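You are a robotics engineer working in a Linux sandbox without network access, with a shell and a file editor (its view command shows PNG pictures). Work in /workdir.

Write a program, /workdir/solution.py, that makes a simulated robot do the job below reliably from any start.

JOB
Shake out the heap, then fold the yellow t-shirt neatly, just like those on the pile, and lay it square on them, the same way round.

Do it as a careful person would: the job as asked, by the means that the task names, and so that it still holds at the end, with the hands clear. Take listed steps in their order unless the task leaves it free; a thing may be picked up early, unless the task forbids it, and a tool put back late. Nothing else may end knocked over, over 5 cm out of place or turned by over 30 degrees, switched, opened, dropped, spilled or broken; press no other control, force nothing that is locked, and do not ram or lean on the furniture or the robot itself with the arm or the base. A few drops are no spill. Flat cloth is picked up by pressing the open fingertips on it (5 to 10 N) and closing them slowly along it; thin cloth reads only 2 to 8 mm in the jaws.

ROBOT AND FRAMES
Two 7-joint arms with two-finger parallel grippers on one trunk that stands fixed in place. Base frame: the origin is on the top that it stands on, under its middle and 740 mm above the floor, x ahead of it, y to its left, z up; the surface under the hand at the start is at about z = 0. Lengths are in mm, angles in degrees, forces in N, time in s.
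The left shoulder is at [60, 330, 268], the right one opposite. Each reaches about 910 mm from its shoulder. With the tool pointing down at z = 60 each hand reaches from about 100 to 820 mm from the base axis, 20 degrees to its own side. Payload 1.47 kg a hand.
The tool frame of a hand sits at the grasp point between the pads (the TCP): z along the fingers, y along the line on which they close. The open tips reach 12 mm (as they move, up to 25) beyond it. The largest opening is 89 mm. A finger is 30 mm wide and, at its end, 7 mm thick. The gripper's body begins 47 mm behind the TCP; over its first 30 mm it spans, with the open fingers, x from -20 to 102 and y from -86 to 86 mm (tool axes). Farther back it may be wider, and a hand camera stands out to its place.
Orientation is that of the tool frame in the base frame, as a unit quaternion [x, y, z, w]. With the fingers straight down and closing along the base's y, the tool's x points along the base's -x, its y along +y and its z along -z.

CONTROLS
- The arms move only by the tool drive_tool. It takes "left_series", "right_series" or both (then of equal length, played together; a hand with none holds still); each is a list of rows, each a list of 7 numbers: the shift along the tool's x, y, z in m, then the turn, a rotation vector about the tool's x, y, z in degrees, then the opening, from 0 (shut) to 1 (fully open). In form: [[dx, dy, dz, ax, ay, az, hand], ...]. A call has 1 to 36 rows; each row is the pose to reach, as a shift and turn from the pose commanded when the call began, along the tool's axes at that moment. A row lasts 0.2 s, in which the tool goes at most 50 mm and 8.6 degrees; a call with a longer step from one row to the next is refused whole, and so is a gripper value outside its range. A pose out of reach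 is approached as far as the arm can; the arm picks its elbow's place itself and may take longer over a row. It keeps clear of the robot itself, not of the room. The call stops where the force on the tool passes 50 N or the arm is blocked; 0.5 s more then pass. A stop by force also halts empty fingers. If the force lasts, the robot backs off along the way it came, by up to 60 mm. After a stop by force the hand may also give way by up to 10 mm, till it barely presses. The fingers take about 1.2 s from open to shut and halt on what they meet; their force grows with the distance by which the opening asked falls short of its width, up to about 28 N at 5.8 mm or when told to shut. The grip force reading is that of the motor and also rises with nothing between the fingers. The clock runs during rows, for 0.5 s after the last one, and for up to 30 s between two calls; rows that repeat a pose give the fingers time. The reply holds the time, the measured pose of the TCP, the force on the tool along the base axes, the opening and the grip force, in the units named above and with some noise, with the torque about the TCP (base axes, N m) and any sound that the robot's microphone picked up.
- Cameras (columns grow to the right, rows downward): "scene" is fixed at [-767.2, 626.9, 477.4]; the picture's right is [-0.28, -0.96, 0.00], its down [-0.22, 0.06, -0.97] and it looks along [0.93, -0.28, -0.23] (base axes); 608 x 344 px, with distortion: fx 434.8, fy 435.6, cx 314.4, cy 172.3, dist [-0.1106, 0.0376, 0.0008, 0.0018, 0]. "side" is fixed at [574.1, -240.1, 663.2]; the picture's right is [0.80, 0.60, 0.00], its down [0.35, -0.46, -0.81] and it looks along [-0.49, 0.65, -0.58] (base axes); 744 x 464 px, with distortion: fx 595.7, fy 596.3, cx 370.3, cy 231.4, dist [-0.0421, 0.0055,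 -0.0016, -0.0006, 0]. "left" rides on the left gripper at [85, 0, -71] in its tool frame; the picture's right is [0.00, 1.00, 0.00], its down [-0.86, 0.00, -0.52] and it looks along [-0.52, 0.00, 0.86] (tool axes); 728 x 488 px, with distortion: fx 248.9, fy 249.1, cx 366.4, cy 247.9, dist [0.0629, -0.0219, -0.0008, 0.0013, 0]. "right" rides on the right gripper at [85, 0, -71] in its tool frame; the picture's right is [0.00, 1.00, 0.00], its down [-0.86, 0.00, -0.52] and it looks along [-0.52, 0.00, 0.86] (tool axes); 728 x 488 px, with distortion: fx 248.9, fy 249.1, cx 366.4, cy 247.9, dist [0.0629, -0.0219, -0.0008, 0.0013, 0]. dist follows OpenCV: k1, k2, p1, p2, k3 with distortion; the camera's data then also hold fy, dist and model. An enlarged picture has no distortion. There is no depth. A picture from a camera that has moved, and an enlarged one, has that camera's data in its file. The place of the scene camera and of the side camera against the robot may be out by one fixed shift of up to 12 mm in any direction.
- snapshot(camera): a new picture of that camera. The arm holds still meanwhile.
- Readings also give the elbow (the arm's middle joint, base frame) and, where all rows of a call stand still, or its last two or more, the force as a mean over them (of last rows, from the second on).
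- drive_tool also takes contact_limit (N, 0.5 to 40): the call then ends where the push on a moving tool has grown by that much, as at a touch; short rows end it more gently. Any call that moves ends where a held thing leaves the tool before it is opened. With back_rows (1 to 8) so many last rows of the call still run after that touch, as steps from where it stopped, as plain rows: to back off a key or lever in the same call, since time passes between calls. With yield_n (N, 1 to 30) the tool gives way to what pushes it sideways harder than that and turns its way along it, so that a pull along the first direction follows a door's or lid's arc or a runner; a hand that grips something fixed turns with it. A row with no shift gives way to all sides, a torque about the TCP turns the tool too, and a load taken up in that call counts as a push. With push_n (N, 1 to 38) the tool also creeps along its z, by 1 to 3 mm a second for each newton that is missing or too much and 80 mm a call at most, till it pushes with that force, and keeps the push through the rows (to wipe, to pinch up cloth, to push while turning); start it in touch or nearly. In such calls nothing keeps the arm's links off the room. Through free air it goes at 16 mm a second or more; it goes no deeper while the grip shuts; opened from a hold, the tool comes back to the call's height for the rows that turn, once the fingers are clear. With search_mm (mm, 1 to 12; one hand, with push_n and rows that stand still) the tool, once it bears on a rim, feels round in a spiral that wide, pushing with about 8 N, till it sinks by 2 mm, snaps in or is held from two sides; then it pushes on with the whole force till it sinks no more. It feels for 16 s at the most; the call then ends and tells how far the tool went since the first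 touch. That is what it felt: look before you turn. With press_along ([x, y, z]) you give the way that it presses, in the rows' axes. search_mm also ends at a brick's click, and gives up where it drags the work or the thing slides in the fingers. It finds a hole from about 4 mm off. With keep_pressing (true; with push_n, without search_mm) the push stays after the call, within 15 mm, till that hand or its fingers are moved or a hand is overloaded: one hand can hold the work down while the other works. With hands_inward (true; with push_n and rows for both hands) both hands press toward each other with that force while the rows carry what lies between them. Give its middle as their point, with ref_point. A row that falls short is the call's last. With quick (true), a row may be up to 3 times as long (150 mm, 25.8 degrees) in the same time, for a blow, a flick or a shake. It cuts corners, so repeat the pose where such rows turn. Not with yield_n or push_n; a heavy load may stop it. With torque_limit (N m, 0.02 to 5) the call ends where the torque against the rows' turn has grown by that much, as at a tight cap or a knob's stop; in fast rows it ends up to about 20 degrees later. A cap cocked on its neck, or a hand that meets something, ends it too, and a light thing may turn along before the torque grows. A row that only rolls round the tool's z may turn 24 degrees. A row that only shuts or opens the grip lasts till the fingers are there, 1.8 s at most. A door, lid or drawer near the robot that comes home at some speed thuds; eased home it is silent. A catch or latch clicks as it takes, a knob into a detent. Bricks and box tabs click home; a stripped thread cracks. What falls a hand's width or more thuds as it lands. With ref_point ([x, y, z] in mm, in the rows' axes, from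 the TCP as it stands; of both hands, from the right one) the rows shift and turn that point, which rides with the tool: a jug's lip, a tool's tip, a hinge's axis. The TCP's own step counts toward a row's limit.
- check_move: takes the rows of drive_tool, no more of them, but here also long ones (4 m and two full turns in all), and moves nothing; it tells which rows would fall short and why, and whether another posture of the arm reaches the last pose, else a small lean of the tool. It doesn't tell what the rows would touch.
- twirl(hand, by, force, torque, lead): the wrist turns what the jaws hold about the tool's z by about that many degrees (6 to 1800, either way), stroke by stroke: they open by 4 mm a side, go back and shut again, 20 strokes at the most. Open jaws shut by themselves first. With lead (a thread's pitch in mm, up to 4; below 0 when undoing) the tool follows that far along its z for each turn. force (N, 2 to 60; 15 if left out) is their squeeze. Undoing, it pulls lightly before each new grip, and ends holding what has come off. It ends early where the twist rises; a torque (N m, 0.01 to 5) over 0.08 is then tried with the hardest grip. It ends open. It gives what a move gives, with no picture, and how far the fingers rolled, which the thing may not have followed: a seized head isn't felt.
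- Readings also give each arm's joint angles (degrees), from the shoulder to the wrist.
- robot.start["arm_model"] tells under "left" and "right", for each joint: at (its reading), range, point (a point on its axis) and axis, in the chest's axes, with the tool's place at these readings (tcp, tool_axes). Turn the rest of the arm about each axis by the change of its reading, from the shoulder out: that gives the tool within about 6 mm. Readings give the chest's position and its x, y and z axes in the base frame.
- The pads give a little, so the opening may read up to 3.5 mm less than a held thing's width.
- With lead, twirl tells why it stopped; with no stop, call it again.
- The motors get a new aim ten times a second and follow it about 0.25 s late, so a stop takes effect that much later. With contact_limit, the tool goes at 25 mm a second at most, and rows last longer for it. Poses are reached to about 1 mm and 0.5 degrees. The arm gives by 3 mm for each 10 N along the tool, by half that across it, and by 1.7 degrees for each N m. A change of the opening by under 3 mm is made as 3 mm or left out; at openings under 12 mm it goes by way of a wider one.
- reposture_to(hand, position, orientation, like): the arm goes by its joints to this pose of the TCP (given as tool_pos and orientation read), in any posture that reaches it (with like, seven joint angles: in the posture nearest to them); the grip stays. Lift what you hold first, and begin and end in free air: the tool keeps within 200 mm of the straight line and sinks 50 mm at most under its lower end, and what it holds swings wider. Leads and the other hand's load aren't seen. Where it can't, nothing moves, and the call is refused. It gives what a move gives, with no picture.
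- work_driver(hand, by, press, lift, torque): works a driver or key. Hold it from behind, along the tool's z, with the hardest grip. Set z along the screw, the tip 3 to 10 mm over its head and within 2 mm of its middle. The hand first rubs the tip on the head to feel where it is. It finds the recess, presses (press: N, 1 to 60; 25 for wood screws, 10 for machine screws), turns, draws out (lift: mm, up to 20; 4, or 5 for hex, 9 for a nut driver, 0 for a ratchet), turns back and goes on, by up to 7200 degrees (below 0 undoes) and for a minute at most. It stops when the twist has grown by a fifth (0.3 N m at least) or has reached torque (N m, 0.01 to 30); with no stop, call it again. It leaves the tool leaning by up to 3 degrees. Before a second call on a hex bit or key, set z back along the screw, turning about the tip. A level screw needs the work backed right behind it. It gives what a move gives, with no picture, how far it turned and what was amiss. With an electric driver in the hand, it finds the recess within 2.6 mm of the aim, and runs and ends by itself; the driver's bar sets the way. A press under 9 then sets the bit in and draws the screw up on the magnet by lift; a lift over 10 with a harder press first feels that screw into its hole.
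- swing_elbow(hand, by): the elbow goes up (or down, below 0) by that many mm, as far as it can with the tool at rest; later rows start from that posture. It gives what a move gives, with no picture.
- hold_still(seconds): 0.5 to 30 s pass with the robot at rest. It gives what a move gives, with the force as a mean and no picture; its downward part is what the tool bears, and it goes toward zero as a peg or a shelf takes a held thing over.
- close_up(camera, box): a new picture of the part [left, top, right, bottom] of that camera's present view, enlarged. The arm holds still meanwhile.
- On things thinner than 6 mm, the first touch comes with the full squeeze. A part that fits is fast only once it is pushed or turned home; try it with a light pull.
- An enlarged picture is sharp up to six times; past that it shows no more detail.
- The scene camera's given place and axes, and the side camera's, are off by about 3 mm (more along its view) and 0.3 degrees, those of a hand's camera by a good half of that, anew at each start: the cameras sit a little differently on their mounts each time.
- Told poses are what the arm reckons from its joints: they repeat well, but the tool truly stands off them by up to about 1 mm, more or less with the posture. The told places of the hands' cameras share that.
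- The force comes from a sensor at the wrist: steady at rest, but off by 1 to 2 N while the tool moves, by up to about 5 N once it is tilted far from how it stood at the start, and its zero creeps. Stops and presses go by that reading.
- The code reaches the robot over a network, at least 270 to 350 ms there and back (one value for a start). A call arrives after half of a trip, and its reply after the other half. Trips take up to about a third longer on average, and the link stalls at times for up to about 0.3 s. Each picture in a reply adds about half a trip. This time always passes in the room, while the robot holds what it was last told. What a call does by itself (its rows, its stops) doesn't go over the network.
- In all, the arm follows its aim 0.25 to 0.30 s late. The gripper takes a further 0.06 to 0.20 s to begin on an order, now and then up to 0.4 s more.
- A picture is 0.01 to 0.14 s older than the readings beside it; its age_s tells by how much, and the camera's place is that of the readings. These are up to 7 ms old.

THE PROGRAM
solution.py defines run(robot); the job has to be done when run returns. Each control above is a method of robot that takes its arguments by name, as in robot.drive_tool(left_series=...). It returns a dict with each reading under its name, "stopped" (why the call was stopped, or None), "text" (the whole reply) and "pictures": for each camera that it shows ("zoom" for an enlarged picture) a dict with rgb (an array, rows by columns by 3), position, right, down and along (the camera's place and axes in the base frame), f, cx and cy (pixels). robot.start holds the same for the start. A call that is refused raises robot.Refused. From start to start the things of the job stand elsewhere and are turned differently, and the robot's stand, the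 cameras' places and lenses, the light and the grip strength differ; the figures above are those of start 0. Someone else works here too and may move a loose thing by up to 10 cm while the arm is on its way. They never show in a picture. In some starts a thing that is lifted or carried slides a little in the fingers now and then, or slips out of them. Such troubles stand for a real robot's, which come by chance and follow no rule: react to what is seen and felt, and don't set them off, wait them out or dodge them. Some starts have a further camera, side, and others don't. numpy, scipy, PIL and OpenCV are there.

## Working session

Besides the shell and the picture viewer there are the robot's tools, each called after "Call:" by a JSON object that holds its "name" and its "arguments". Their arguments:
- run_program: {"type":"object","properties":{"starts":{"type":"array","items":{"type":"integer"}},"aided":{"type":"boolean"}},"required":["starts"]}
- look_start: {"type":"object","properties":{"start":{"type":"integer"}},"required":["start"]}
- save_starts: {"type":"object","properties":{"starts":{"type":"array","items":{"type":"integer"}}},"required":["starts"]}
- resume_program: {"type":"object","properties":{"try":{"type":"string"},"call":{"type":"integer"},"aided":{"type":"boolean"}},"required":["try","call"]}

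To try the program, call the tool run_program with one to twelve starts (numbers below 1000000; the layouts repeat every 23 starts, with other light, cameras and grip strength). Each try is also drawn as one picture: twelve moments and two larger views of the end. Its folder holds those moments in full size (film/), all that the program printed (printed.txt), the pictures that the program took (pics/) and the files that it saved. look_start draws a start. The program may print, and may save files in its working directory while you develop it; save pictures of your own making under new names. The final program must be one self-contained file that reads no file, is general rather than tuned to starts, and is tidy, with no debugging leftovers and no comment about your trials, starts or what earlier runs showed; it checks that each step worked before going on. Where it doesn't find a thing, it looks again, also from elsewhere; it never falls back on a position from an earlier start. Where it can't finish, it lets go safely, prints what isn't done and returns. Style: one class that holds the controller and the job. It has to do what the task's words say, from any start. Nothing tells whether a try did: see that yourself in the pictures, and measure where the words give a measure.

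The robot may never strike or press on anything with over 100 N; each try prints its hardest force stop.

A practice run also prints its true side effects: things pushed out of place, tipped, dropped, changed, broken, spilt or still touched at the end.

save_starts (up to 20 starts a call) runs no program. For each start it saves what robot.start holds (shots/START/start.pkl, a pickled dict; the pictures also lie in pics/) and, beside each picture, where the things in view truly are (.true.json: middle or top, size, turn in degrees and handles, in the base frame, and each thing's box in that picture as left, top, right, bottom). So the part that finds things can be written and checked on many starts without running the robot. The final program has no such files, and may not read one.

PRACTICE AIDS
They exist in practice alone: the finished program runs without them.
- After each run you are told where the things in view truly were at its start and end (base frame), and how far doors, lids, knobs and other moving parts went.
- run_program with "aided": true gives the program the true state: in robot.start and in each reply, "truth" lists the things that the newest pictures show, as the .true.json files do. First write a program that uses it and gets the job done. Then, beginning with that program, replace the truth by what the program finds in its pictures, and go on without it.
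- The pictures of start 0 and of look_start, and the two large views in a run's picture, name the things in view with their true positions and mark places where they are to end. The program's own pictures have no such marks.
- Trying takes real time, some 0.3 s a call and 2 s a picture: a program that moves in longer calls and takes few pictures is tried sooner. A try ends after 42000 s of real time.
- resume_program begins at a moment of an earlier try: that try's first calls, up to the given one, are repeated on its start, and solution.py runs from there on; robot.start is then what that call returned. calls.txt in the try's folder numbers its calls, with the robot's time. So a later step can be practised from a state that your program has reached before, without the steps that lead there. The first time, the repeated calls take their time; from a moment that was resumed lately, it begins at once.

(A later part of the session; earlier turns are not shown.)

```bash
cd /workdir && sed -n 800,1135p src/core.py; cat src/dev.py
```

```text
            effort = self.choose_lean(LEFT, self.single_grip(corner.grip), level=True)[1]
            away = min((length(corner.point - point) for point, _ in self.last_held), default=0)
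            return corner.chance - corner.held + away / 1000 - (effort / 90)**2

        best = max(corners, key=worth, default=None)
        return best if best and worth(best) > -0.3 else None

    def shoulder_pair(self, frame):
        points = to_frame(frame, self.outline)[:, ::-1]
        grips = {hand: spot(frame, self.edge(points, [115 * side], -1)[0] + 22, 112 * side, 0)
                 for hand, side in SIDE.items()}
        return {hand: SimpleNamespace(point=grip[:2], grip=grip, chance=0.0) for hand, grip in grips.items()}

    def ridge_grips(self, pair):
        way = 75 + wrap(bearing(pair[LEFT].point - pair[RIGHT].point) - 75)
        return {hand: self.choose_grip(hand, pair[hand].grip, way + np.array([0, -45, 45, -90, 90]))
                for hand in HANDS}

    def pinch_pair(self, pair):
        """Pinch two corners; return the cameras' headings for when the ridge lies across the site."""
        grips = self.ridge_grips(pair)
        self.pinch(grips, opening=36)
        turn = wrap(self.site[2] + 90 - bearing(pair[LEFT].point - pair[RIGHT].point))
        return {hand: min(grips[hand][2] + turn, self.site[2] + 90) for hand in HANDS}

    def single_grip(self, point):
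        return self.choose_grip(LEFT, point, (0, 30, -30, 60, -60, 90, -90))

    def lifted(self, height):
        return {hand: (np.append(self.tip(hand)[:2], height),) for hand in sorted(self.held)}

    def heap_middle(self):
        depths = cv2.distanceTransform(self.shirt.astype(np.uint8), cv2.DIST_L2, 5)[self.shirt]
        points = np.c_[self.pixels(self.shirt), 0 * depths]
        room = [box_gap(box, points) for box in self.obstacles + [self.pile]]
        room += [*(self.table_end - points[:, :2]).T]
        room += [4 * length(points[:, :2] - point) for point in self.missed]
        return points[(depths + np.minimum(np.min(room, axis=0), 90)).argmax()]

    def shake_heap(self, point):
        """Lift the shirt at a point, shake it and draw it out."""
        self.pinch({LEFT: self.single_grip(point)}, opening=50, feel=True)
        self.move(self.lifted(300), {LEFT: (spot(self.site, 390, 25, 500), (0, 0), 0)})
        self.shake()
        self.move({LEFT: (spot(self.site, 400, 25, 400),)}, {LEFT: (spot(self.site, 10, -60, 30),)})
        self.last_held = [(self.tip(LEFT)[:2], 0.0)]
        self.release()

    def shake_by_corner(self, corner):
        """Hang the shirt from one corner, shake it and draw it out at full length."""
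        self.pinch({LEFT: self.single_grip(corner.grip)})
        self.move(self.lifted(200), {LEFT: (spot(self.site, -10, -150, 560), (0, 0), 0)})
        self.shake()
        self.move({LEFT: (spot(self.site, -30, -160, 510),)}, {LEFT: (spot(self.site, 90, -50, 410),)},
                  {LEFT: (spot(self.site, 415, 55, 20),)})
        self.last_held = [(self.tip(LEFT)[:2], max(0.85 * corner.chance, 0.32))]
        self.release({LEFT: heading(self.site[2])})

    def shake_by_pair(self, pair):
        """Hang the shirt from two corners, shake it and lay it down toward the robot."""
        cameras = self.pinch_pair(pair)
        span = min(length(self.tip(LEFT) - self.tip(RIGHT)), 400)

        def across(u, z, shift=0):
            sides = {LEFT: min(shift + span / 2, 165 + u / 4), RIGHT: shift - span / 2}
            return {hand: (spot(self.site, u, v, z), (0, 0), cameras[hand]) for hand, v in sides.items()}

        self.move(self.lifted(200), across(320, 460, 20))
        span = self.stretch(440)
        self.shake()
        self.move(across(410, 450, 30), across(405, 410, 30), across(280, 285, 20),
                  across(np.interp(span, (330, 420), (20, 95)), 25), pace=40)
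        trust = 0.85 if span > 230 else 0.3
        self.last_held = [(self.tip(hand)[:2], trust * pair[hand].chance) for hand in HANDS]
        self.release({hand: -heading(self.site[2]) for hand in HANDS})

    def shake_by_hem(self, pair):
        """Hang the shirt from the hem's corners, shake it and lay it flat on the site, collar first."""
        cameras = self.pinch_pair(pair)
        span = length(pair[LEFT].grip - pair[RIGHT].grip) - 4

        def across(u, z, lean=0):
            return {hand: (spot(self.site, u, SIDE[hand] * span / 2, z),
                           lean * heading(self.site[2]), cameras[hand]) for hand in HANDS}

        self.move(self.lifted(70), across(170, 310), across(70, 480, -10))
        if span < HEM_WIDTH - 56:
            span = self.stretch(HEM_WIDTH - 42)
        self.shake()
        self.move(across(-15, 425, -20), across(20, 370, -15), across(350, 62), pace=35)
        self.move(across(393, 10, 10), pace=20)
        self.last_held = [(self.tip(hand)[:2], 0.7 * max(pair[hand].chance, 0.5)) for hand in HANDS]
        self.release({hand: heading(self.site[2]) for hand in HANDS})

    def pinch_side(self, frame, size, side):
        """Pinch the flat shirt at the hem and the sleeve of one side; return where, as (u, |v|)."""
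        points = to_frame(frame, self.outline) * (1, side)
        self.pinch({hand: self.choose_grip(hand, spot(frame, u, side * (self.edge(points, [u], 1)[0] - 15), 0),
                                           frame[2] + np.array(turns))
                    for hand, u, turns in ((LEFT, size - 28, [0, 30]), (RIGHT, 114, [0, 25, 50]))},
                   opening=36, slide={hand: -14 * side * heading(frame[2] + 90) for hand in HANDS})
        return {hand: to_frame(frame, self.tip(hand)[:2]) * (1, side) for hand in HANDS}

    def turn_over(self, frame, size):
        """Hang the flat shirt from its right side and lay it on its face."""
        holds = self.pinch_side(frame, size, -1)
        across = heading(self.site[2] + 90)

        def along(v, z, slope, lean=0):
            """The hem's corner at v and z; the sleeve farther out along cloth of that slope."""
            return {hand: (spot(self.site, u - 5, v + (out - holds[LEFT][1]) * heading(slope)[0],
                                z + (out - holds[LEFT][1]) * heading(slope)[1]), lean * across, self.site[2])
                    for hand, (u, out) in holds.items()}

        self.move(along(-110, 90, 160), along(-50, 230, 110), along(-80, 430, 90))
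        self.shake()
        self.move(along(-175, 375, 90), along(-160, 290, 80), along(30, 130, 40, -10), pace=35)
        self.move(along(holds[LEFT][1] + 4, 12, 0, -15), pace=25)
        self.last_held = [(self.tip(LEFT)[:2], 0.9)]
        self.release({hand: across for hand in HANDS})

    def spread(self):
        """Shake the shirt out until it lies flat on its face; return its frame and length."""
        hem_runs, leeway = 0, 1.0
        for _ in range(40):
            self.look()
            frame, size, flaw = self.measure_flat()
            if flaw < leeway and not self.shirt_print:
                return frame, size
            stitching = self.find_stitching()
            corners = self.find_corners(stitching)
            pair, hem = self.choose_pair(stitching, corners)
            self.note("corners", corners=corners, pair=pair, hem=hem, stitching=stitching)
            laid_out, runs, hem_runs = flaw < (2.2 if hem_runs else 1.0), hem_runs, 0
            try:
                if not self.last_held:
                    self.shake_heap(self.heap_middle())
                elif laid_out and self.shirt_print:
                    self.turn_over(frame, size)
                elif laid_out:
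                    leeway += 0.15
                    self.shake_by_pair(self.shoulder_pair(frame))
                elif hem and runs < 2:
                    self.shake_by_hem(pair)
                    hem_runs = runs + 1
                elif pair and not hem:
                    self.shake_by_pair(pair)
                elif corner := self.choose_corner(corners):
                    self.shake_by_corner(corner)
                else:
                    self.shake_heap(self.heap_middle())
            except self.Setback as setback:
                self.recover(setback)
        raise self.Setback("the shirt would not lie flat")

    # ---------------------------------------------------------------- folding

    def fold_side(self, frame, size, side, half):
        """Peel one side with its sleeve over, low, so that the fold rolls in to half a width."""
        holds = self.pinch_side(frame, size, side)
        outward = side * heading(frame[2] + 90)
        # The bend takes up cloth, and fingers set askew hold it further in.
        folds = {hand: half + bend + 0.45 * (self.aim[hand][1] - frame[2])
                 for hand, bend in ((LEFT, 2), (RIGHT, 9))}

        def peeled(part, z, lean):
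            return {hand: (spot(frame, u, side * (v - 2 * part * (v - folds[hand])), z), lean * outward)
                    for hand, (u, v) in holds.items()}

        self.move(peeled(0.04, 26, 10), peeled(0.2, 42, 30), peeled(0.45, 48, 45), peeled(0.7, 45, 50),
                  peeled(0.92, 34, 50), peeled(1, 18, 45), pace=20)
        self.release({hand: -outward for hand in HANDS})

    def check_side(self, frame, size, side, half):
        self.look()
        edge = side * self.edge(to_frame(frame, self.outline), np.linspace(60, size - 25, 14), side)
        self.note("edges", side=side, edge=edge)
        if np.abs(edge - half).max() > 22:
            raise self.Setback("a side did not fold in straight")

    def measure_strip(self, frame):
        """Frame (collar to hem), length and width of the shirt with its sides turned in."""
        points = to_frame(frame, self.outline)
        low, high = points[:, 0].min(), points[:, 0].max()
        stations = np.linspace(low + 50, high - 25, 12)
        left, right = (self.edge(points, stations, side) for side in (1, -1))
        self.note("strip", low=low, high=high, left=left, right=right)
        slope, offset = np.polyfit(stations, (left + right) / 2, 1)
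        origin = to_base(frame, (low, offset + slope * low))
        return np.append(origin, frame[2] + bearing((1, slope))), high - low, left - right

    def fold_in_half(self, frame, size, top):
        """Lift the collar end and lay it over the hem, so that the top layer is that long."""
        shoulders = dict(zip(HANDS, self.edge(to_frame(frame, self.outline)[:, ::-1], (70, -70), -1)))
        ahead = heading(frame[2])
        self.pinch({hand: self.choose_grip(hand, spot(frame, shoulders[hand] + 14, 70 * SIDE[hand], 0),
                                           frame[2] + SIDE[hand] * np.array([75, 60]),
                                           -7 * SIDE[hand] * heading(frame[2] + 90)) for hand in HANDS},
                   opening=40, slide={hand: 18 * ahead for hand in HANDS})
        held = {hand: shoulders[hand] + 32 for hand in HANDS}

        def across(u, z, lean, sign):
            return {hand: (spot(frame, u + sign * held[hand], 70 * SIDE[hand], z),
                           -lean * ahead - 7 * SIDE[hand] * heading(frame[2] + 90))
                    for hand in HANDS}

        self.move(across(0, 60, 5, 1), across(-15, 150, 10, 1), across(-25, 215, 10, 1), pace=30)
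        hem = self.find_dragged_hem(frame)
        collar = hem + 2 * top - size + 28
        self.move(across(collar - 170, 195, 20, -1), across(collar - 110, 160, 27, -1),
                  across(collar - 50, 100, 33, -1), across(collar - 15, 50, 40, -1), pace=30)
        self.move(across(collar - 5, 24, 42, -1), pace=12)
        self.release({hand: ahead for hand in HANDS})

    def find_dragged_hem(self, frame):
        """How far along the frame the hem lies while the collar end is held up."""
        picture = self.call("close_up", camera=LEFT, box=[0, 0, 728, 488])["pictures"]["zoom"]
        cloth = self.cloth_mask(self.top_view(self.balance(picture), 6))
        points = to_frame(frame, self.pixels(cloth))
        points = points[(np.abs(points[:, 1]) < 60) & (points[:, 0] < SHIRT_LENGTH)]
        hem = np.median(self.edge(points[:, ::-1], range(-50, 51, 10), 1))
        self.note("hem", u=hem)
        if not 150 < hem < 340:
            raise self.Setback("the hem was not seen")
        return hem

    def fold(self, frame, size):
        """Turn both sides in, flatten the sleeves and fold the strip in half."""
        top, width = 2 * self.pile[1] + (3, -1)
        for side in (-1, 1):
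            self.fold_side(frame, size, side, width / 2)
            self.check_side(frame, size, side, width / 2)
        strip, size, widths = self.measure_strip(frame)
        self.pat(strip, [(u, v) for v, way in ((-55, 1), (0, -1), (55, 1)) for u in (165, 130, 95)[::way]]
                 + [(size - 30, v) for v in (50, -50)])
        self.fold_in_half(strip, size, top)

    # ---------------------------------------------------------------- stacking

    def measure_package(self):
        """Frame (fold to collar) and half sizes of the folded shirt, and its print in that frame."""
        picture = self.look(height=12)
        mark = self.print_near(picture, 22, self.outline.mean(axis=0), 80)
        if mark is None:
            raise self.Setback("the folded shirt does not show its print")
        frame, half = self.rectangle(self.outline, mark[2])
        mark = np.append(to_frame(frame, mark[:2]), wrap(mark[2] - frame[2]))
        fill = self.shirt.sum() / (4 * half.prod())
        self.note("package", frame=frame, size=2 * half, mark=mark, fill=100 * fill,
                  model=to_frame(self.pile[0], self.pile_print[:2]))
        if np.abs(half - self.pile[1] - 5).max() > 13 or fill < 0.8 or abs(mark[1]) > 22 or abs(mark[2]) > 14:
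            raise self.Setback("the shirt is not folded like those on the pile")
        return frame, half, mark

    def stack(self, frame, half):
        """Carry the folded shirt by its sides, near the fold, and lay it on the pile, collar first."""
        self.follow_pile(self.photograph_pile(self.pile[0]), least=4)
        pile, _, height = self.pile
        pile = np.append(to_base(pile, (0, -4)), pile[2])
        station = 78 - half[0]
        points = to_frame(frame, self.outline)
        edges = {hand: abs(self.edge(points, [station], SIDE[hand])[0]) for hand in HANDS}
        inward = {hand: -SIDE[hand] * heading(frame[2] + 90) for hand in HANDS}
        self.pinch({hand: self.choose_grip(hand, spot(frame, station, SIDE[hand] * (edges[hand] - 4), 0),
                                           (frame[2],), 15 * inward[hand]) for hand in HANDS},
                   opening=48, slide={hand: 20 * inward[hand] for hand in HANDS})
        holds = {hand: to_frame(frame, self.tip(hand)[:2]) for hand in HANDS}

        def over(place, ahead, z, slack=0):
            return {hand: (spot(place, u + ahead, v - SIDE[hand] * slack, z),
                           -15 * SIDE[hand] * heading(place[2] + 90), place[2])
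                    for hand, (u, v) in holds.items()}

        self.move(over(frame, 5, 70, 1), over(frame, 20, height + 150, 2), pace=25)
        self.on_pile = True
        self.move(over(pile, 75, height + 150, 2), pace=30)
        self.move(over(pile, 75, height + 115, 2), over(pile, 40, height + 75, 1),
                  over(pile, 0, height + 42), over(pile, -22, height + 26), pace=15)
        self.move(over(pile, 11, height + 20, -2), pace=10)
        self.release({hand: SIDE[hand] * heading(pile[2] + 90) for hand in HANDS}, opening=32)
        self.pat(pile, [(u, v) for v, way in ((-55, 1), (0, -1), (55, 1))
                        for u in (45, 5, -35, -85)[::way]], height)

    def check_stack(self, mark):
        """See that the shirt's print lies where it belongs and that nothing juts over the pile."""
        pile, half, height = self.pile
        picture = self.photograph_pile(pile)
        seen = self.print_near(picture, height + 28, pile, 80)
        blobs = self.blobs(self.cloth_mask(self.top_view(picture, height + 18)), 20000)
        if seen is None or not blobs:
            raise self.Setback("the shirt does not lie face up on the pile")
        points = to_frame(pile, blobs[0])
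        jut = np.r_[points.max(axis=0) - half, -points.min(axis=0) - half] - 5
        shift, turn = to_frame(pile, seen[:2]) - mark[:2], wrap(seen[2] - pile[2] - mark[2])
        self.note("placed", jut=jut, shift=shift, turn=turn)
        if jut.max() > 24 or length(shift) > 24 or abs(turn) > 12:
            raise self.Setback("the shirt does not lie square on the pile")

    # ---------------------------------------------------------------- the job

    def take_back(self):
        """Lift a shirt that went on the pile badly off it again."""
        pile, _, height = self.pile
        if not self.find_shirt(self.photograph(pile[0] + 60, pile[1] - 150), 4):
            self.shake_heap(spot(pile, 0, 0, height))
        self.on_pile = False

    def attempt(self):
        if self.on_pile:
            self.take_back()
        self.fold(*self.spread())
        frame, half, mark = self.measure_package()
        self.stack(frame, half)
        self.check_stack(mark)

    def run(self):
        try:
            self.survey()
            for _ in range(6):
                try:
                    self.attempt()
                    print("The shirt lies folded on the pile.")
                    return
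                except self.Setback as setback:
                    self.recover(setback)
            print("Not done: the shirt does not lie neatly folded on the pile.")
        except self.Setback as setback:
            print(f"Not done, the shirt is not on the pile: {setback}.")


def run(robot):
    ShirtFolder(robot).run()


# ------------------------------------------------------------------ development wrapper
import time, os, traceback, pickle
def fmt(v):
    if isinstance(v,(tuple,list)) and any(isinstance(a,np.ndarray) for a in v): return '('+' '.join(fmt(a) for a in v)+')'
    if isinstance(v,dict): return '{'+' '.join(f'{k[0] if k in HANDS else k}:{fmt(a)}' for k,a in v.items())+'}'
    try:
        a=np.array(v,float); return str(np.round(a).astype(int).tolist()).replace(' ','') if a.ndim else f'{float(a):.1f}'
    except Exception: return str(v)
class Dev(ShirtFolder):
    def __init__(s,robot):
        s.t0=time.time(); s.n=0; s.k=0; s.f=open('log.txt','w'); s.im=None; super().__init__(robot)
    def out(s,t): s.f.write(f"[{s.n} {s.state['time_s']:.0f}s r{time.time()-s.t0:.0f}] {t}\n"); s.f.flush()
    def note(s,what,**v):
        if what=='corners':
            if s.im is not None:
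                P=lambda p:tuple(np.round(np.asarray(p[:2])-MAP_CORNER).astype(int).tolist())
                for q in s.outline[v['stitching']>0.04]: cv2.circle(s.im,P(q),2,(255,0,255),-1)
                for c in v['corners']: cv2.circle(s.im,P(c.point),int(2+16*c.chance),(0,0,0) if c.held else (255,255,255),2)
                s.flush()
            return s.out('# corners '+' '.join(f"{fmt(c.point)}{c.chance:.2f}{'*'*c.held}" for c in v['corners'] if c.chance>.1)+f" hem={v['hem']}")
        s.out('# '+what+' '+' '.join(f'{k}={fmt(a)}' for k,a in v.items()))
    def call(s,control,**a):
        s.n+=1
        try: r=super().call(control,**a)
        except s.Setback as e: s.show(control+' !! '+str(e)); raise
        if control not in('close_up','snapshot'):
            extra=' '.join(k for k in a if k in('quick','push_n','contact_limit'))
            txt=' | '.join(l[:160] for l in r['text'].split('\n') if 'reach' in l[:150] or 'sound' in l[:30] or 'heard' in l[:60])
            s.show(control[:5]+' '+extra+' '+(r.get('stopped') or '')[:90]+txt)
        return r
    def show(s,t):
        st=s.state
        s.out('  '+' '.join(f"{h[0]}{fmt(s.tip(h))}t{np.degrees(np.arccos(min(1,-s.pose(h)[1].apply([0,0,1])[2]))):.0f} F{length(st[h+'_contact_force']):.0f} w{s.width(h)}" for h in HANDS)+' '+' '.join(fmt(st[h+'_joint angles']) for h in HANDS)+' '+t)
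    def truth(s):
        t=s.state.get('truth'); t=t.get('things',[]) if isinstance(t,dict) else t or []
        for x in t:
            if x['name']=='yellow t-shirt' and s.im is not None:
                for c,col in zip(x['own_corners']+[x['neck']],[(0,0,255)]*2+[(255,0,0)]*2+[(0,160,0)]): cv2.drawMarker(s.im,tuple(np.round(np.array(c[:2])-MAP_CORNER).astype(int).tolist()),col,1,10,2)
                s.flush()
            if x['name']=='yellow t-shirt': s.note('truth',own=x['own_corners'],neck=x['neck'],open=str(x['lies_open']),top=x['top_z'])
            if x['name'].startswith('folded') and x['centre'][2]>20: s.note('truepile',c=x['centre'],yaw=x['yaw']+90)
    def photograph(s,*a,**k):
        p=super().photograph(*a,**k); s.last=p; return p
    def draw(s,tag,height=4,outline=True):
        s.flush(); v=s.top_view(s.last,height); s.im=np.ascontiguousarray(np.clip(v*170,0,255).astype(np.uint8)[:,:,::-1]); s.k+=1; s.tag=f'v{s.k:02d}_{tag}'
        P=lambda p:np.round(np.asarray(p)-MAP_CORNER).astype(np.int32)
        for fr,half,h in s.obstacles+([s.pile] if s.pile else []): cv2.polylines(s.im,[P(to_base(fr,half*[(1,1),(1,-1),(-1,-1),(-1,1)]))],True,(255,0,0),1)
        if s.site is not None: cv2.polylines(s.im,[P(to_base(s.site,[(0,55),(40,140),(415,157),(415,-157),(40,-140),(0,-55)]))],True,(255,255,0),1)
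        s.flush()
    def flush(s):
        if s.im is None: return
        y=int(s.table_end[1]) if np.isfinite(s.table_end[1]) else 730
        if 'end' in s.tag: y+=70
        im=np.ascontiguousarray(s.im[max(y-780+400,0):y+350,100:730].transpose(1,0,2)[::-1,::-1]); cv2.imwrite(s.tag+'.jpg',im,[1,92])
    def look(s,*a,**k):
        p=super().look(*a,**k); s.draw('look',*a,**k); s.note('look '+s.tag,area=s.shirt.sum()/1000,print=s.shirt_print); s.truth()
        pickle.dump({k:v for k,v in p.items() if k!='balanced'}|{'pile':s.pile,'site':s.site,'obst':s.obstacles,'end':s.table_end,'pp':s.pile_print,'held':s.last_held},open(s.tag+'.pkl','wb')); return p
    def pinch(s,grips,*a,**k):
        s.note('pinch',g=grips)
        if s.im is not None:
            for h,g in grips.items():
                c=g[0][:2]-MAP_CORNER; d=heading(g[2]+90)*k.get('opening',40)/2
                cv2.line(s.im,tuple(np.round(c-d).astype(int).tolist()),tuple(np.round(c+d).astype(int).tolist()),(0,200,0) if h==LEFT else (255,0,255),3)
            s.flush()
        return super().pinch(grips,*a,**k)
    def recover(s,e): s.note('setback '+str(e)); return super().recover(e)
    def survey(s):
        super().survey(); s.note('survey',end=s.table_end,pile=s.pile,mark=s.pile_print,site=s.site,obst=' '.join(fmt(o) for o in s.obstacles)); s.truth(); s.draw('pile',s.pile[2])
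def _wrap(name):
    def f(s,*a,**k):
        s.note('>> '+name); return getattr(ShirtFolder,name)(s,*a,**k)
    setattr(Dev,name,f)
for _n in dir(ShirtFolder):
    if _n.startswith(('pat','shake_','turn_','fold_','set_','stack','carry','mend')): _wrap(_n)
def variant(tag):
    for k in range(50):
        try: os.mkdir(f'/workdir/exp/claims/{tag}_{k}'); return k
        except FileExistsError: pass
def script(d): d.run()
def run(robot):
    d=Dev(robot)
    try: script(d)
    except Exception: d.out(traceback.format_exc()); print(traceback.format_exc().strip().split('\n')[-1][-80:])
    d.out('end')
def load(d,path):
    p=pickle.load(open('/workdir/runs/'+path+'_look.pkl','rb')); d.pile,d.site,d.obstacles,d.table_end,d.pile_print,d.last_held=p['pile'],p['site'],p['obst'],p['end'],p['pp'],p['held']
def filming(d,cams=('left','scene'),split=True,size=170):
    """take pictures after every drive call (and every stop of a move)"""
    call,move=d.call,d.move; d.shots=0; d.film=True
    def shoot():
        d.shots+=1; c=(d.tip(RIGHT)+d.tip(LEFT))/2 if d.focus is None else d.focus; ims=[]
        for cam in cams:
            if cam in HANDS: p=call('close_up',camera=cam,box=[114,60,614,394])['pictures']['zoom']
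            else:
                q=d.robot.start['pictures'].get(cam) if not hasattr(d,'cams') else d.cams.get(cam)
                if q is None: d.cams=getattr(d,'cams',{}); q=d.cams[cam]=call('snapshot',camera=cam)['pictures'][cam]
                r=np.array([q['right'],q['down'],q['along']])@(np.array(c)-q['position']); x,y=q['cx']+q['f']*r[0]/r[2],q['cy']+q['f']*r[1]/r[2]; h=q['f']*size/r[2]; H,W=q['rgb'].shape[:2]
                x=np.clip(x,1.5*h,W-1.5*h); y=np.clip(y,h,H-h)
                p=call('close_up',camera=cam,box=[int(max(x-1.5*h,0)),int(max(y-h,0)),int(min(x+1.5*h,W)),int(min(y+h,H))])['pictures']['zoom']
            ims.append(cv2.resize(p['rgb'][:,:,::-1],(390,260),interpolation=cv2.INTER_AREA))
        im=np.ascontiguousarray(np.vstack(ims)); cv2.putText(im,str(d.shots),(3,16),0,0.6,(0,0,255),2); cv2.imwrite(f'f{d.shots:02d}.jpg',im); d.note(f'shot {d.shots}')
    def call2(control,**a):
        r=call(control,**a)
        if control=='drive_tool' and d.film and min(d.tip(h)[2] for h in HANDS)<getattr(d,"zfilm",400) and (d.held or d.washeld): shoot()
        d.washeld=3 if d.held else max(d.washeld-1,0)
        return r
    def move2(*stops,**k):
        if split and d.film and d.held:
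            for s in stops: r=move(s,**k)
            return r
        return move(*stops,**k)
    d.call,d.move,d.washeld,d.focus=call2,move2,0,None
def side_view(d,c,name,size=170):
    d.park(RIGHT); d.shots=getattr(d,'shots',0)+1
    d.cams=getattr(d,'cams',{}); q=d.cams.get('scene')
    if q is None: q=d.cams['scene']=d.call('snapshot',camera='scene')['pictures']['scene']
    r=np.array([q['right'],q['down'],q['along']])@(np.array(c)-q['position']); x,y=q['cx']+q['f']*r[0]/r[2],q['cy']+q['f']*r[1]/r[2]; h=q['f']*size/r[2]/1.5; H,W=q['rgb'].shape[:2]
    x=np.clip(x,1.5*h,W-1.5*h); y=np.clip(y,h,H-h)
    p=d.call('close_up',camera='scene',box=[int(max(x-1.5*h,0)),int(max(y-h,0)),int(min(x+1.5*h,W)),int(min(y+h,H))])['pictures']['zoom']
    im=np.ascontiguousarray(cv2.resize(p['rgb'][:,:,::-1],(390,260),interpolation=cv2.INTER_AREA)); cv2.putText(im,name,(3,16),0,0.6,(0,0,255),2); cv2.imwrite(f'f{d.shots:02d}.jpg',im)
```

Call:
{"name": "run_program", "arguments": {"starts": [0,1,4,10,2,5,7,14,3,9,12,19], "aided": true}}

```text
start 0: the program ran to its end; ended at 630 s after 274 calls; force stops 0; side effects: none; picture: runs/042_start0/film.png
truly, at the start (base frame, mm): yellow t-shirt middle [343.0, 320.0, 28.0], its own corners (two of the hem, then the upper outer ends) [[292.0, 362.0, 2.0], [283.0, 270.0, 2.0], [300.0, 233.0, 1.0], [336.0, 413.0, 1.0]], the middle of its top edge [426.0, 260.0, 2.0], 21% lying open; address label middle [495.0, 90.0, 75.0], turned -90.0 degrees; folded yellow t-shirt middle [235.0, 574.0, 31.0], turned -82.0 degrees; label feeder middle [521.0, 90.0, 38.0], turned -90.0 degrees; brown carton left top flap middle [382.0, -75.0, 8.0], turned to 0.0 degrees (shut 90.0, open 0.0); folded yellow t-shirt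 middle [241.0, 579.0, 10.0], turned -82.0 degrees; brown carton left wall middle [295.0, -75.0, 8.0], turned to 2.0 degrees (shut 90.0, open 0.0); brown carton front top flap middle [386.0, -105.0, 2.0], turned to 0.0 degrees (shut 90.0, open 0.0); brown carton middle [295.0, -105.0, 2.0], turned -90.0 degrees; brown carton left bottom flap middle [208.0, -75.0, 8.0], turned to 0.0 degrees (shut 90.0, open 0.0); brown carton front bottom flap middle [204.0, -105.0, 2.0], turned to 0.0 degrees (shut 90.0, open 0.0)
truly, at the end (base frame, mm): yellow t-shirt middle [335.0, 296.0, 14.0], its own corners (two of the hem, then the upper outer ends) [[407.0, 375.0, 10.0], [443.0, 283.0, 10.0], [384.0, 281.0, 6.0], [241.0, 393.0, 1.0]], the middle of its top edge [448.0, 327.0, 15.0], 33% lying open; brown carton back top flap middle [386.0, -265.0, 11.0], turned to 0.0 degrees (shut 90.0, open 0.0); brown carton back wall middle [295.0, -265.0, 11.0], turned to 178.0 degrees (shut 90.0, open 0.0); brown carton back bottom flap middle [204.0, -265.0, 11.0], turned to 0.0 degrees (shut 90.0, open 0.0); brown carton right bottom flap middle [207.0, -295.0, 5.0], turned to -0.0 degrees (shut 90.0, open 0.0); brown carton front top flap middle [386.0, -105.0, 2.0], turned to 0.0 degrees (shut 90.0, open 0.0); brown carton middle [295.0, -105.0, 2.0], turned -90.0 degrees; brown carton left top flap middle [382.0, -75.0, 8.0], turned to 0.0 degrees (shut 90.0, open 0.0); brown carton left wall middle [295.0, -75.0, 8.0], turned to 2.0 degrees (shut 90.0, open 0.0); brown carton front bottom flap middle [204.0, -105.0, 2.0], turned to 0.0 degrees (shut 90.0, open 0.0); address label middle [495.0, 90.0, 75.0], turned -90.0 degrees; brown carton left bottom flap middle [208.0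, -75.0, 8.0], turned to 0.0 degrees (shut 90.0, open 0.0); label feeder middle [521.0, 90.0, 38.0], turned -90.0 degrees
truly, parts that move: brown carton left top flap turns from 90 (shut) to 0 (open) degrees: 0 at the start, 0 to 0 on the way, 0 at the end; brown carton left wall turns from 90 (shut) to 0 (open) degrees: 2 at the start, 2 to 2 on the way, 2 at the end; brown carton front top flap turns from 90 (shut) to 0 (open) degrees: 0 at the start, 0 to 0 on the way, 0 at the end; brown carton left bottom flap turns from 90 (shut) to 0 (open) degrees: 0 at the start, 0 to 0 on the way, 0 at the end; brown carton front bottom flap turns from 90 (shut) to 0 (open) degrees: 0 at the start, 0 to 0 on the way, 0 at the end; brown carton back top flap turns from 90 (shut) to 0 (open) degrees: 0 at the start, 0 to 0 on the way, 0 at the end; brown carton back wall turns from 90 (shut) to 0 (open) degrees: 178 at the start, 178 to 178 on the way, 178 at the end; brown carton back bottom flap turns from 90 (shut) to 0 (open) degrees: 0 at the start, 0 to 0 on the way, 0 at the end
Setback: stopped in row 2 (left hand): the arm was blocked (arm near the other arm); the commanded pose is now the measured one.
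Setback: no room for the left hand.
Setback: a side did not fold in straight.
Setback: the shirt is not folded like those on the pile.
KeyError: 'cap'

start 1: the program ran to its end; ended at 606 s after 231 calls; force stops 0; side effects: none; picture: runs/042_start1/film.png
truly, at the start (base frame, mm): yellow t-shirt middle [294.0, 294.0, 28.0], its own corners (two of the hem, then the upper outer ends) [[228.0, 300.0, 2.0], [273.0, 220.0, 2.0], [308.0, 199.0, 1.0], [235.0, 367.0, 1.0]], the middle of its top edge [396.0, 293.0, 2.0], 20% lying open; address label middle [495.0, 90.0, 75.0], turned -90.0 degrees; label feeder middle [521.0, 90.0, 38.0], turned -90.0 degrees; brown carton left top flap middle [382.0, -75.0, 8.0], turned to 0.0 degrees (shut 90.0, open 0.0); folded yellow t-shirt middle [231.0, 581.0, 31.0], turned -90.0 degrees; brown carton left wall middle [295.0, -75.0, 8.0], turned to 2.0 degrees (shut 90.0, open 0.0); brown carton front top flap middle [386.0, -105.0, 2.0], turned to 0.0 degrees (shut 90.0, open 0.0); folded yellow t-shirt middle [237.0, 579.0, 10.0], turned -90.0 degrees; brown carton middle [295.0, -105.0, 2.0], turned -90.0 degrees; brown carton left bottom flap middle [208.0, -75.0, 8.0], turned to 0.0 degrees (shut 90.0, open 0.0); brown carton front bottom flap middle [204.0, -105.0, 2.0], turned to 0.0 degrees (shut 90.0, open 0.0); brown carton back top flap middle [386.0, -265.0, 11.0], turned to 0.0 degrees (shut 90.0, open 0.0); brown carton back wall middle [295.0, -265.0, 11.0], turned to 178.0 degrees (shut 90.0, open 0.0)
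truly, at the end (base frame, mm): yellow t-shirt middle [420.0, 296.0, 5.0], its own corners (two of the hem, then the upper outer ends) [[602.0, 498.0, 14.0], [662.0, 201.0, 2.0], [369.0, 132.0, 1.0], [301.0, 468.0, 9.0]], the middle of its top edge [230.0, 248.0, 2.0], 91% lying open; brown carton back top flap middle [386.0, -265.0, 11.0], turned to 0.0 degrees (shut 90.0, open 0.0); brown carton back wall middle [295.0, -265.0, 11.0], turned to 178.0 degrees (shut 90.0, open 0.0); brown carton back bottom flap middle [204.0, -265.0, 11.0], turned to 0.0 degrees (shut 90.0, open 0.0); brown carton front top flap middle [386.0, -105.0, 2.0], turned to 0.0 degrees (shut 90.0, open 0.0); brown carton middle [295.0, -105.0, 2.0], turned -90.0 degrees; brown carton left top flap middle [382.0, -75.0, 8.0], turned to 0.0 degrees (shut 90.0, open 0.0); brown carton left wall middle [295.0, -75.0, 8.0], turned to 2.0 degrees (shut 90.0, open 0.0); brown carton front bottom flap middle [204.0, -105.0, 2.0], turned to 0.0 degrees (shut 90.0, open 0.0); address label middle [495.0, 90.0, 75.0], turned -90.0 degrees; brown carton left bottom flap middle [208.0, -75.0, 8.0], turned to 0.0 degrees (shut 90.0, open 0.0); label feeder middle [521.0, 90.0, 38.0], turned -90.0 degrees
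truly, parts that move: brown carton left top flap turns from 90 (shut) to 0 (open) degrees: 0 at the start, 0 to 0 on the way, 0 at the end; brown carton left wall turns from 90 (shut) to 0 (open) degrees: 2 at the start, 2 to 2 on the way, 2 at the end; brown carton front top flap turns from 90 (shut) to 0 (open) degrees: 0 at the start, 0 to 0 on the way, 0 at the end; brown carton left bottom flap turns from 90 (shut) to 0 (open) degrees: 0 at the start, 0 to 0 on the way, 0 at the end; brown carton front bottom flap turns from 90 (shut) to 0 (open) degrees: 0 at the start, 0 to 0 on the way, 0 at the end; brown carton back top flap turns from 90 (shut) to 0 (open) degrees: 0 at the start, 0 to 0 on the way, 0 at the end; brown carton back wall turns from 90 (shut) to 0 (open) degrees: 178 at the start, 178 to 178 on the way, 178 at the end; brown carton back bottom flap turns from 90 (shut) to 0 (open) degrees: 0 at the start, 0 to 0 on the way, 0 at the end
KeyError: 'cap'

start 4: the program ran to its end; ended at 533 s after 233 calls; force stops 0; side effects: none; picture: runs/042_start4/film.png
truly, at the start (base frame, mm): yellow t-shirt middle [296.0, 288.0, 28.0], its own corners (two of the hem, then the upper outer ends) [[241.0, 323.0, 2.0], [243.0, 231.0, 2.0], [265.0, 196.0, 1.0], [277.0, 379.0, 1.0]], the middle of its top edge [386.0, 239.0, 2.0], 20% lying open; address label middle [495.0, 90.0, 75.0], turned -90.0 degrees; label feeder middle [521.0, 90.0, 38.0], turned -90.0 degrees; folded yellow t-shirt middle [289.0, 577.0, 31.0], turned -80.0 degrees; folded yellow t-shirt middle [295.0, 582.0, 10.0], turned -80.0 degrees; brown carton left top flap middle [382.0, -75.0, 8.0], turned to 0.0 degrees (shut 90.0, open 0.0); brown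 carton front top flap middle [386.0, -105.0, 2.0], turned to 0.0 degrees (shut 90.0, open 0.0); brown carton left wall middle [295.0, -75.0, 8.0], turned to 2.0 degrees (shut 90.0, open 0.0); brown carton middle [295.0, -105.0, 2.0], turned -90.0 degrees; brown carton left bottom flap middle [208.0, -75.0, 8.0], turned to 0.0 degrees (shut 90.0, open 0.0); brown carton back top flap middle [386.0, -265.0, 11.0], turned to 0.0 degrees (shut 90.0, open 0.0); brown carton front bottom flap middle [204.0, -105.0, 2.0], turned to 0.0 degrees (shut 90.0, open 0.0)
truly, at the end (base frame, mm): yellow t-shirt middle [549.0, 369.0, 21.0], its own corners (two of the hem, then the upper outer ends) [[488.0, 288.0, 8.0], [422.0, 369.0, 2.0], [432.0, 308.0, 1.0], [558.0, 439.0, 1.0]], the middle of its top edge [609.0, 394.0, 50.0], 25% lying open; brown carton back top flap middle [386.0, -265.0, 11.0], turned to 0.0 degrees (shut 90.0, open 0.0); brown carton back wall middle [295.0, -265.0, 11.0], turned to 178.0 degrees (shut 90.0, open 0.0); brown carton back bottom flap middle [204.0, -265.0, 11.0], turned to 0.0 degrees (shut 90.0, open 0.0); brown carton front top flap middle [386.0, -105.0, 2.0], turned to 0.0 degrees (shut 90.0, open 0.0); brown carton middle [295.0, -105.0, 2.0], turned -90.0 degrees; brown carton left top flap middle [382.0, -75.0, 8.0], turned to 0.0 degrees (shut 90.0, open 0.0); brown carton left wall middle [295.0, -75.0, 8.0], turned to 2.0 degrees (shut 90.0, open 0.0); brown carton front bottom flap middle [204.0, -105.0, 2.0], turned to 0.0 degrees (shut 90.0, open 0.0); address label middle [495.0, 90.0, 75.0], turned -90.0 degrees; brown carton left bottom flap middle [208.0, -75.0, 8.0], turned to 0.0 degrees (shut 90.0, open 0.0); label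 feeder middle [521.0, 90.0, 38.0], turned -90.0 degrees
truly, parts that move: brown carton left top flap turns from 90 (shut) to 0 (open) degrees: 0 at the start, 0 to 0 on the way, 0 at the end; brown carton front top flap turns from 90 (shut) to 0 (open) degrees: 0 at the start, 0 to 0 on the way, 0 at the end; brown carton left wall turns from 90 (shut) to 0 (open) degrees: 2 at the start, 2 to 2 on the way, 2 at the end; brown carton left bottom flap turns from 90 (shut) to 0 (open) degrees: 0 at the start, 0 to 0 on the way, 0 at the end; brown carton back top flap turns from 90 (shut) to 0 (open) degrees: 0 at the start, 0 to 0 on the way, 0 at the end; brown carton front bottom flap turns from 90 (shut) to 0 (open) degrees: 0 at the start, 0 to 0 on the way, 0 at the end; brown carton back wall turns from 90 (shut) to 0 (open) degrees: 178 at the start, 178 to 178 on the way, 178 at the end; brown carton back bottom flap turns from 90 (shut) to 0 (open) degrees: 0 at the start, 0 to 0 on the way, 0 at the end
Setback: the shirt is not folded like those on the pile.
KeyError: 'cap'

start 10: the program ran to its end; ended at 529 s after 218 calls; force stops 1, the hardest at 73 N; side effects: none; picture: runs/042_start10/film.png
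truly, at the start (base frame, mm): yellow t-shirt middle [305.0, 305.0, 28.0], its own corners (two of the hem, then the upper outer ends) [[241.0, 320.0, 2.0], [274.0, 234.0, 2.0], [306.0, 208.0, 1.0], [257.0, 385.0, 1.0]], the middle of its top edge [406.0, 288.0, 2.0], 20% lying open; address label middle [495.0, 90.0, 75.0], turned -90.0 degrees; label feeder middle [521.0, 90.0, 38.0], turned -90.0 degrees; brown carton left top flap middle [382.0, -75.0, 8.0], turned to 0.0 degrees (shut 90.0, open 0.0); brown carton front top flap middle [386.0, -105.0, 2.0], turned to 0.0 degrees (shut 90.0, open 0.0); brown carton left wall middle [295.0, -75.0, 8.0], turned to 2.0 degrees (shut 90.0, open 0.0); brown carton middle [295.0, -105.0, 2.0], turned -90.0 degrees; brown carton left bottom flap middle [208.0, -75.0, 8.0], turned to 0.0 degrees (shut 90.0, open 0.0); brown carton front bottom flap middle [204.0, -105.0, 2.0], turned to 0.0 degrees (shut 90.0, open 0.0); folded yellow t-shirt middle [177.0, 584.0, 31.0], turned -96.0 degrees; brown carton back top flap middle [386.0, -265.0, 11.0], turned to 0.0 degrees (shut 90.0, open 0.0); folded yellow t-shirt middle [181.0, 578.0, 10.0], turned -96.0 degrees; brown carton back wall middle [295.0, -265.0, 11.0], turned to 178.0 degrees (shut 90.0, open 0.0)
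truly, at the end (base frame, mm): yellow t-shirt middle [427.0, 315.0, 8.0], its own corners (two of the hem, then the upper outer ends) [[603.0, 216.0, 26.0], [590.0, 489.0, 22.0], [271.0, 496.0, 10.0], [395.0, 163.0, 1.0]], the middle of its top edge [251.0, 267.0, 4.0], 77% lying open; brown carton back top flap middle [386.0, -265.0, 11.0], turned to 0.0 degrees (shut 90.0, open 0.0); brown carton back wall middle [295.0, -265.0, 11.0], turned to 178.0 degrees (shut 90.0, open 0.0); brown carton back bottom flap middle [204.0, -265.0, 11.0], turned to 0.0 degrees (shut 90.0, open 0.0); brown carton front top flap middle [386.0, -105.0, 2.0], turned to 0.0 degrees (shut 90.0, open 0.0); brown carton middle [295.0, -105.0, 2.0], turned -90.0 degrees; brown carton left top flap middle [382.0, -75.0, 8.0], turned to 0.0 degrees (shut 90.0, open 0.0); brown carton left wall middle [295.0, -75.0, 8.0], turned to 2.0 degrees (shut 90.0, open 0.0); brown carton front bottom flap middle [204.0, -105.0, 2.0], turned to 0.0 degrees (shut 90.0, open 0.0); address label middle [495.0, 90.0, 75.0], turned -90.0 degrees; brown carton left bottom flap middle [208.0, -75.0, 8.0], turned to 0.0 degrees (shut 90.0, open 0.0); label feeder middle [521.0, 90.0, 38.0], turned -90.0 degrees
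truly, parts that move: brown carton left top flap turns from 90 (shut) to 0 (open) degrees: 0 at the start, 0 to 0 on the way, 0 at the end; brown carton front top flap turns from 90 (shut) to 0 (open) degrees: 0 at the start, 0 to 0 on the way, 0 at the end; brown carton left wall turns from 90 (shut) to 0 (open) degrees: 2 at the start, 2 to 2 on the way, 2 at the end; brown carton left bottom flap turns from 90 (shut) to 0 (open) degrees: 0 at the start, 0 to 0 on the way, 0 at the end; brown carton front bottom flap turns from 90 (shut) to 0 (open) degrees: 0 at the start, 0 to 0 on the way, 0 at the end; brown carton back top flap turns from 90 (shut) to 0 (open) degrees: 0 at the start, 0 to 0 on the way, 0 at the end; brown carton back wall turns from 90 (shut) to 0 (open) degrees: 178 at the start, 178 to 178 on the way, 178 at the end; brown carton back bottom flap turns from 90 (shut) to 0 (open) degrees: 0 at the start, 0 to 0 on the way, 0 at the end
Setback: the cloth slipped from the left hand.
Setback: stopped in row 8 (left hand): the force on the tool passed its limit at 73 N (the readings are from after the stop) (hand on the other arm); the commanded pose is now the measured one.
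Setback: stopped in row 3 (left hand): the arm was blocked (arm near the other arm); the commanded pose is now the measured one.
KeyError: 'cap'

start 2: the program ran to its end; ended at 555 s after 228 calls; force stops 0; side effects: none; picture: runs/042_start2/film.png
truly, at the start (base frame, mm): yellow t-shirt middle [246.0, 215.0, 28.0], its own corners (two of the hem, then the upper outer ends) [[185.0, 241.0, 2.0], [203.0, 151.0, 2.0], [230.0, 120.0, 1.0], [212.0, 302.0, 1.0]], the middle of its top edge [342.0, 182.0, 2.0], 20% lying open; address label middle [495.0, -10.0, 75.0], turned -90.0 degrees; label feeder middle [521.0, -10.0, 38.0], turned -90.0 degrees; folded yellow t-shirt middle [266.0, 489.0, 31.0], turned -93.0 degrees; folded yellow t-shirt middle [270.0, 486.0, 10.0], turned -93.0 degrees; brown carton left top flap middle [382.0, -175.0, 8.0], turned to 0.0 degrees (shut 90.0, open 0.0); brown carton left wall middle [295.0, -175.0, 8.0], turned to 2.0 degrees (shut 90.0, open 0.0); brown carton front top flap middle [386.0, -205.0, 2.0], turned to 0.0 degrees (shut 90.0, open 0.0); brown carton middle [295.0, -205.0, 2.0], turned -90.0 degrees; brown carton left bottom flap middle [207.0, -175.0, 8.0], turned to 0.0 degrees (shut 90.0, open 0.0); brown carton front bottom flap middle [204.0, -205.0, 2.0], turned to 0.0 degrees (shut 90.0, open 0.0)
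truly, at the end (base frame, mm): yellow t-shirt middle [582.0, 240.0, 21.0], its own corners (two of the hem, then the upper outer ends) [[610.0, 254.0, 38.0], [637.0, 353.0, 18.0], [520.0, 154.0, 1.0], [466.0, 259.0, 18.0]], the middle of its top edge [450.0, 171.0, 8.0], 24% lying open; brown carton back top flap middle [386.0, -365.0, 11.0], turned to 0.0 degrees (shut 90.0, open 0.0); brown carton back wall middle [295.0, -365.0, 11.0], turned to 178.0 degrees (shut 90.0, open 0.0); brown carton front top flap middle [386.0, -205.0, 2.0], turned to 0.0 degrees (shut 90.0, open 0.0); brown carton middle [295.0, -205.0, 2.0], turned -90.0 degrees; brown carton left top flap middle [382.0, -175.0, 8.0], turned to 0.0 degrees (shut 90.0, open 0.0); brown carton left wall middle [295.0, -175.0, 8.0], turned to 2.0 degrees (shut 90.0, open 0.0); brown carton back bottom flap middle [204.0, -365.0, 11.0], turned to 0.0 degrees (shut 90.0, open 0.0); brown carton front bottom flap middle [204.0, -205.0, 2.0], turned to 0.0 degrees (shut 90.0, open 0.0); brown carton left bottom flap middle [207.0, -175.0, 8.0], turned to 0.0 degrees (shut 90.0, open 0.0); address label middle [495.0, -10.0, 75.0], turned -90.0 degrees; label feeder middle [521.0, -10.0, 38.0], turned -90.0 degrees
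truly, parts that move: brown carton left top flap turns from 90 (shut) to 0 (open) degrees: 0 at the start, 0 to 0 on the way, 0 at the end; brown carton left wall turns from 90 (shut) to 0 (open) degrees: 2 at the start, 2 to 2 on the way, 2 at the end; brown carton front top flap turns from 90 (shut) to 0 (open) degrees: 0 at the start, 0 to 0 on the way, 0 at the end; brown carton left bottom flap turns from 90 (shut) to 0 (open) degrees: 0 at the start, 0 to 0 on the way, 0 at the end; brown carton front bottom flap turns from 90 (shut) to 0 (open) degrees: 0 at the start, 0 to 0 on the way, 0 at the end; brown carton back top flap turns from 90 (shut) to 0 (open) degrees: 0 at the start, 0 to 0 on the way, 0 at the end; brown carton back wall turns from 90 (shut) to 0 (open) degrees: 178 at the start, 178 to 178 on the way, 178 at the end; brown carton back bottom flap turns from 90 (shut) to 0 (open) degrees: 0 at the start, 0 to 0 on the way, 0 at the end
Setback: the cloth slipped from the right hand.
Setback: the folded shirt does not show its print.
KeyError: 'cap'

start 5: the program ran to its end; ended at 544 s after 217 calls; force stops 0; side effects: none; picture: runs/042_start5/film.png
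truly, at the start (base frame, mm): yellow t-shirt middle [245.0, 215.0, 28.0], its own corners (two of the hem, then the upper outer ends) [[183.0, 237.0, 2.0], [205.0, 148.0, 2.0], [234.0, 119.0, 1.0], [207.0, 300.0, 1.0]], the middle of its top edge [343.0, 187.0, 2.0], 20% lying open; folded yellow t-shirt middle [318.0, 478.0, 31.0], turned -88.0 degrees; address label middle [495.0, -10.0, 75.0], turned -90.0 degrees; folded yellow t-shirt middle [325.0, 478.0, 10.0], turned -88.0 degrees; label feeder middle [521.0, -10.0, 38.0], turned -90.0 degrees; brown carton left top flap middle [382.0, -175.0, 8.0], turned to 0.0 degrees (shut 90.0, open 0.0); brown carton left wall middle [295.0, -175.0, 8.0], turned to 2.0 degrees (shut 90.0, open 0.0); brown carton front top flap middle [386.0, -205.0, 2.0], turned to 0.0 degrees (shut 90.0, open 0.0); brown carton middle [295.0, -205.0, 2.0], turned -90.0 degrees; brown carton left bottom flap middle [207.0, -175.0, 8.0], turned to 0.0 degrees (shut 90.0, open 0.0)
truly, at the end (base frame, mm): yellow t-shirt middle [371.0, 204.0, 12.0], its own corners (two of the hem, then the upper outer ends) [[457.0, 412.0, 12.0], [544.0, 139.0, 2.0], [364.0, -51.0, 9.0], [260.0, 372.0, 12.0]], the middle of its top edge [295.0, 168.0, 2.0], 55% lying open; brown carton back top flap middle [386.0, -365.0, 11.0], turned to 0.0 degrees (shut 90.0, open 0.0); brown carton back wall middle [295.0, -365.0, 11.0], turned to 178.0 degrees (shut 90.0, open 0.0); brown carton front top flap middle [386.0, -205.0, 2.0], turned to 0.0 degrees (shut 90.0, open 0.0); brown carton middle [295.0, -205.0, 2.0], turned -90.0 degrees; brown carton left top flap middle [382.0, -175.0, 8.0], turned to 0.0 degrees (shut 90.0, open 0.0); brown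 carton left wall middle [295.0, -175.0, 8.0], turned to 2.0 degrees (shut 90.0, open 0.0); brown carton back bottom flap middle [204.0, -365.0, 11.0], turned to 0.0 degrees (shut 90.0, open 0.0); brown carton front bottom flap middle [204.0, -205.0, 2.0], turned to 0.0 degrees (shut 90.0, open 0.0); brown carton left bottom flap middle [207.0, -175.0, 8.0], turned to 0.0 degrees (shut 90.0, open 0.0); address label middle [495.0, -10.0, 75.0], turned -90.0 degrees; label feeder middle [521.0, -10.0, 38.0], turned -90.0 degrees
truly, parts that move: brown carton left top flap turns from 90 (shut) to 0 (open) degrees: 0 at the start, 0 to 0 on the way, 0 at the end; brown carton left wall turns from 90 (shut) to 0 (open) degrees: 2 at the start, 2 to 2 on the way, 2 at the end; brown carton front top flap turns from 90 (shut) to 0 (open) degrees: 0 at the start, 0 to 0 on the way, 0 at the end; brown carton left bottom flap turns from 90 (shut) to 0 (open) degrees: 0 at the start, 0 to 0 on the way, 0 at the end; brown carton back top flap turns from 90 (shut) to 0 (open) degrees: 0 at the start, 0 to 0 on the way, 0 at the end; brown carton back wall turns from 90 (shut) to 0 (open) degrees: 178 at the start, 178 to 178 on the way, 178 at the end; brown carton back bottom flap turns from 90 (shut) to 0 (open) degrees: 0 at the start, 0 to 0 on the way, 0 at the end; brown carton front bottom flap turns from 90 (shut) to 0 (open) degrees: 0 at the start, 0 to 0 on the way, 0 at the end
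Setback: the cloth slipped from the right hand.
KeyError: 'cap'

start 7: the program ran to its end; ended at 589 s after 240 calls; force stops 0; side effects: none; picture: runs/042_start7/film.png
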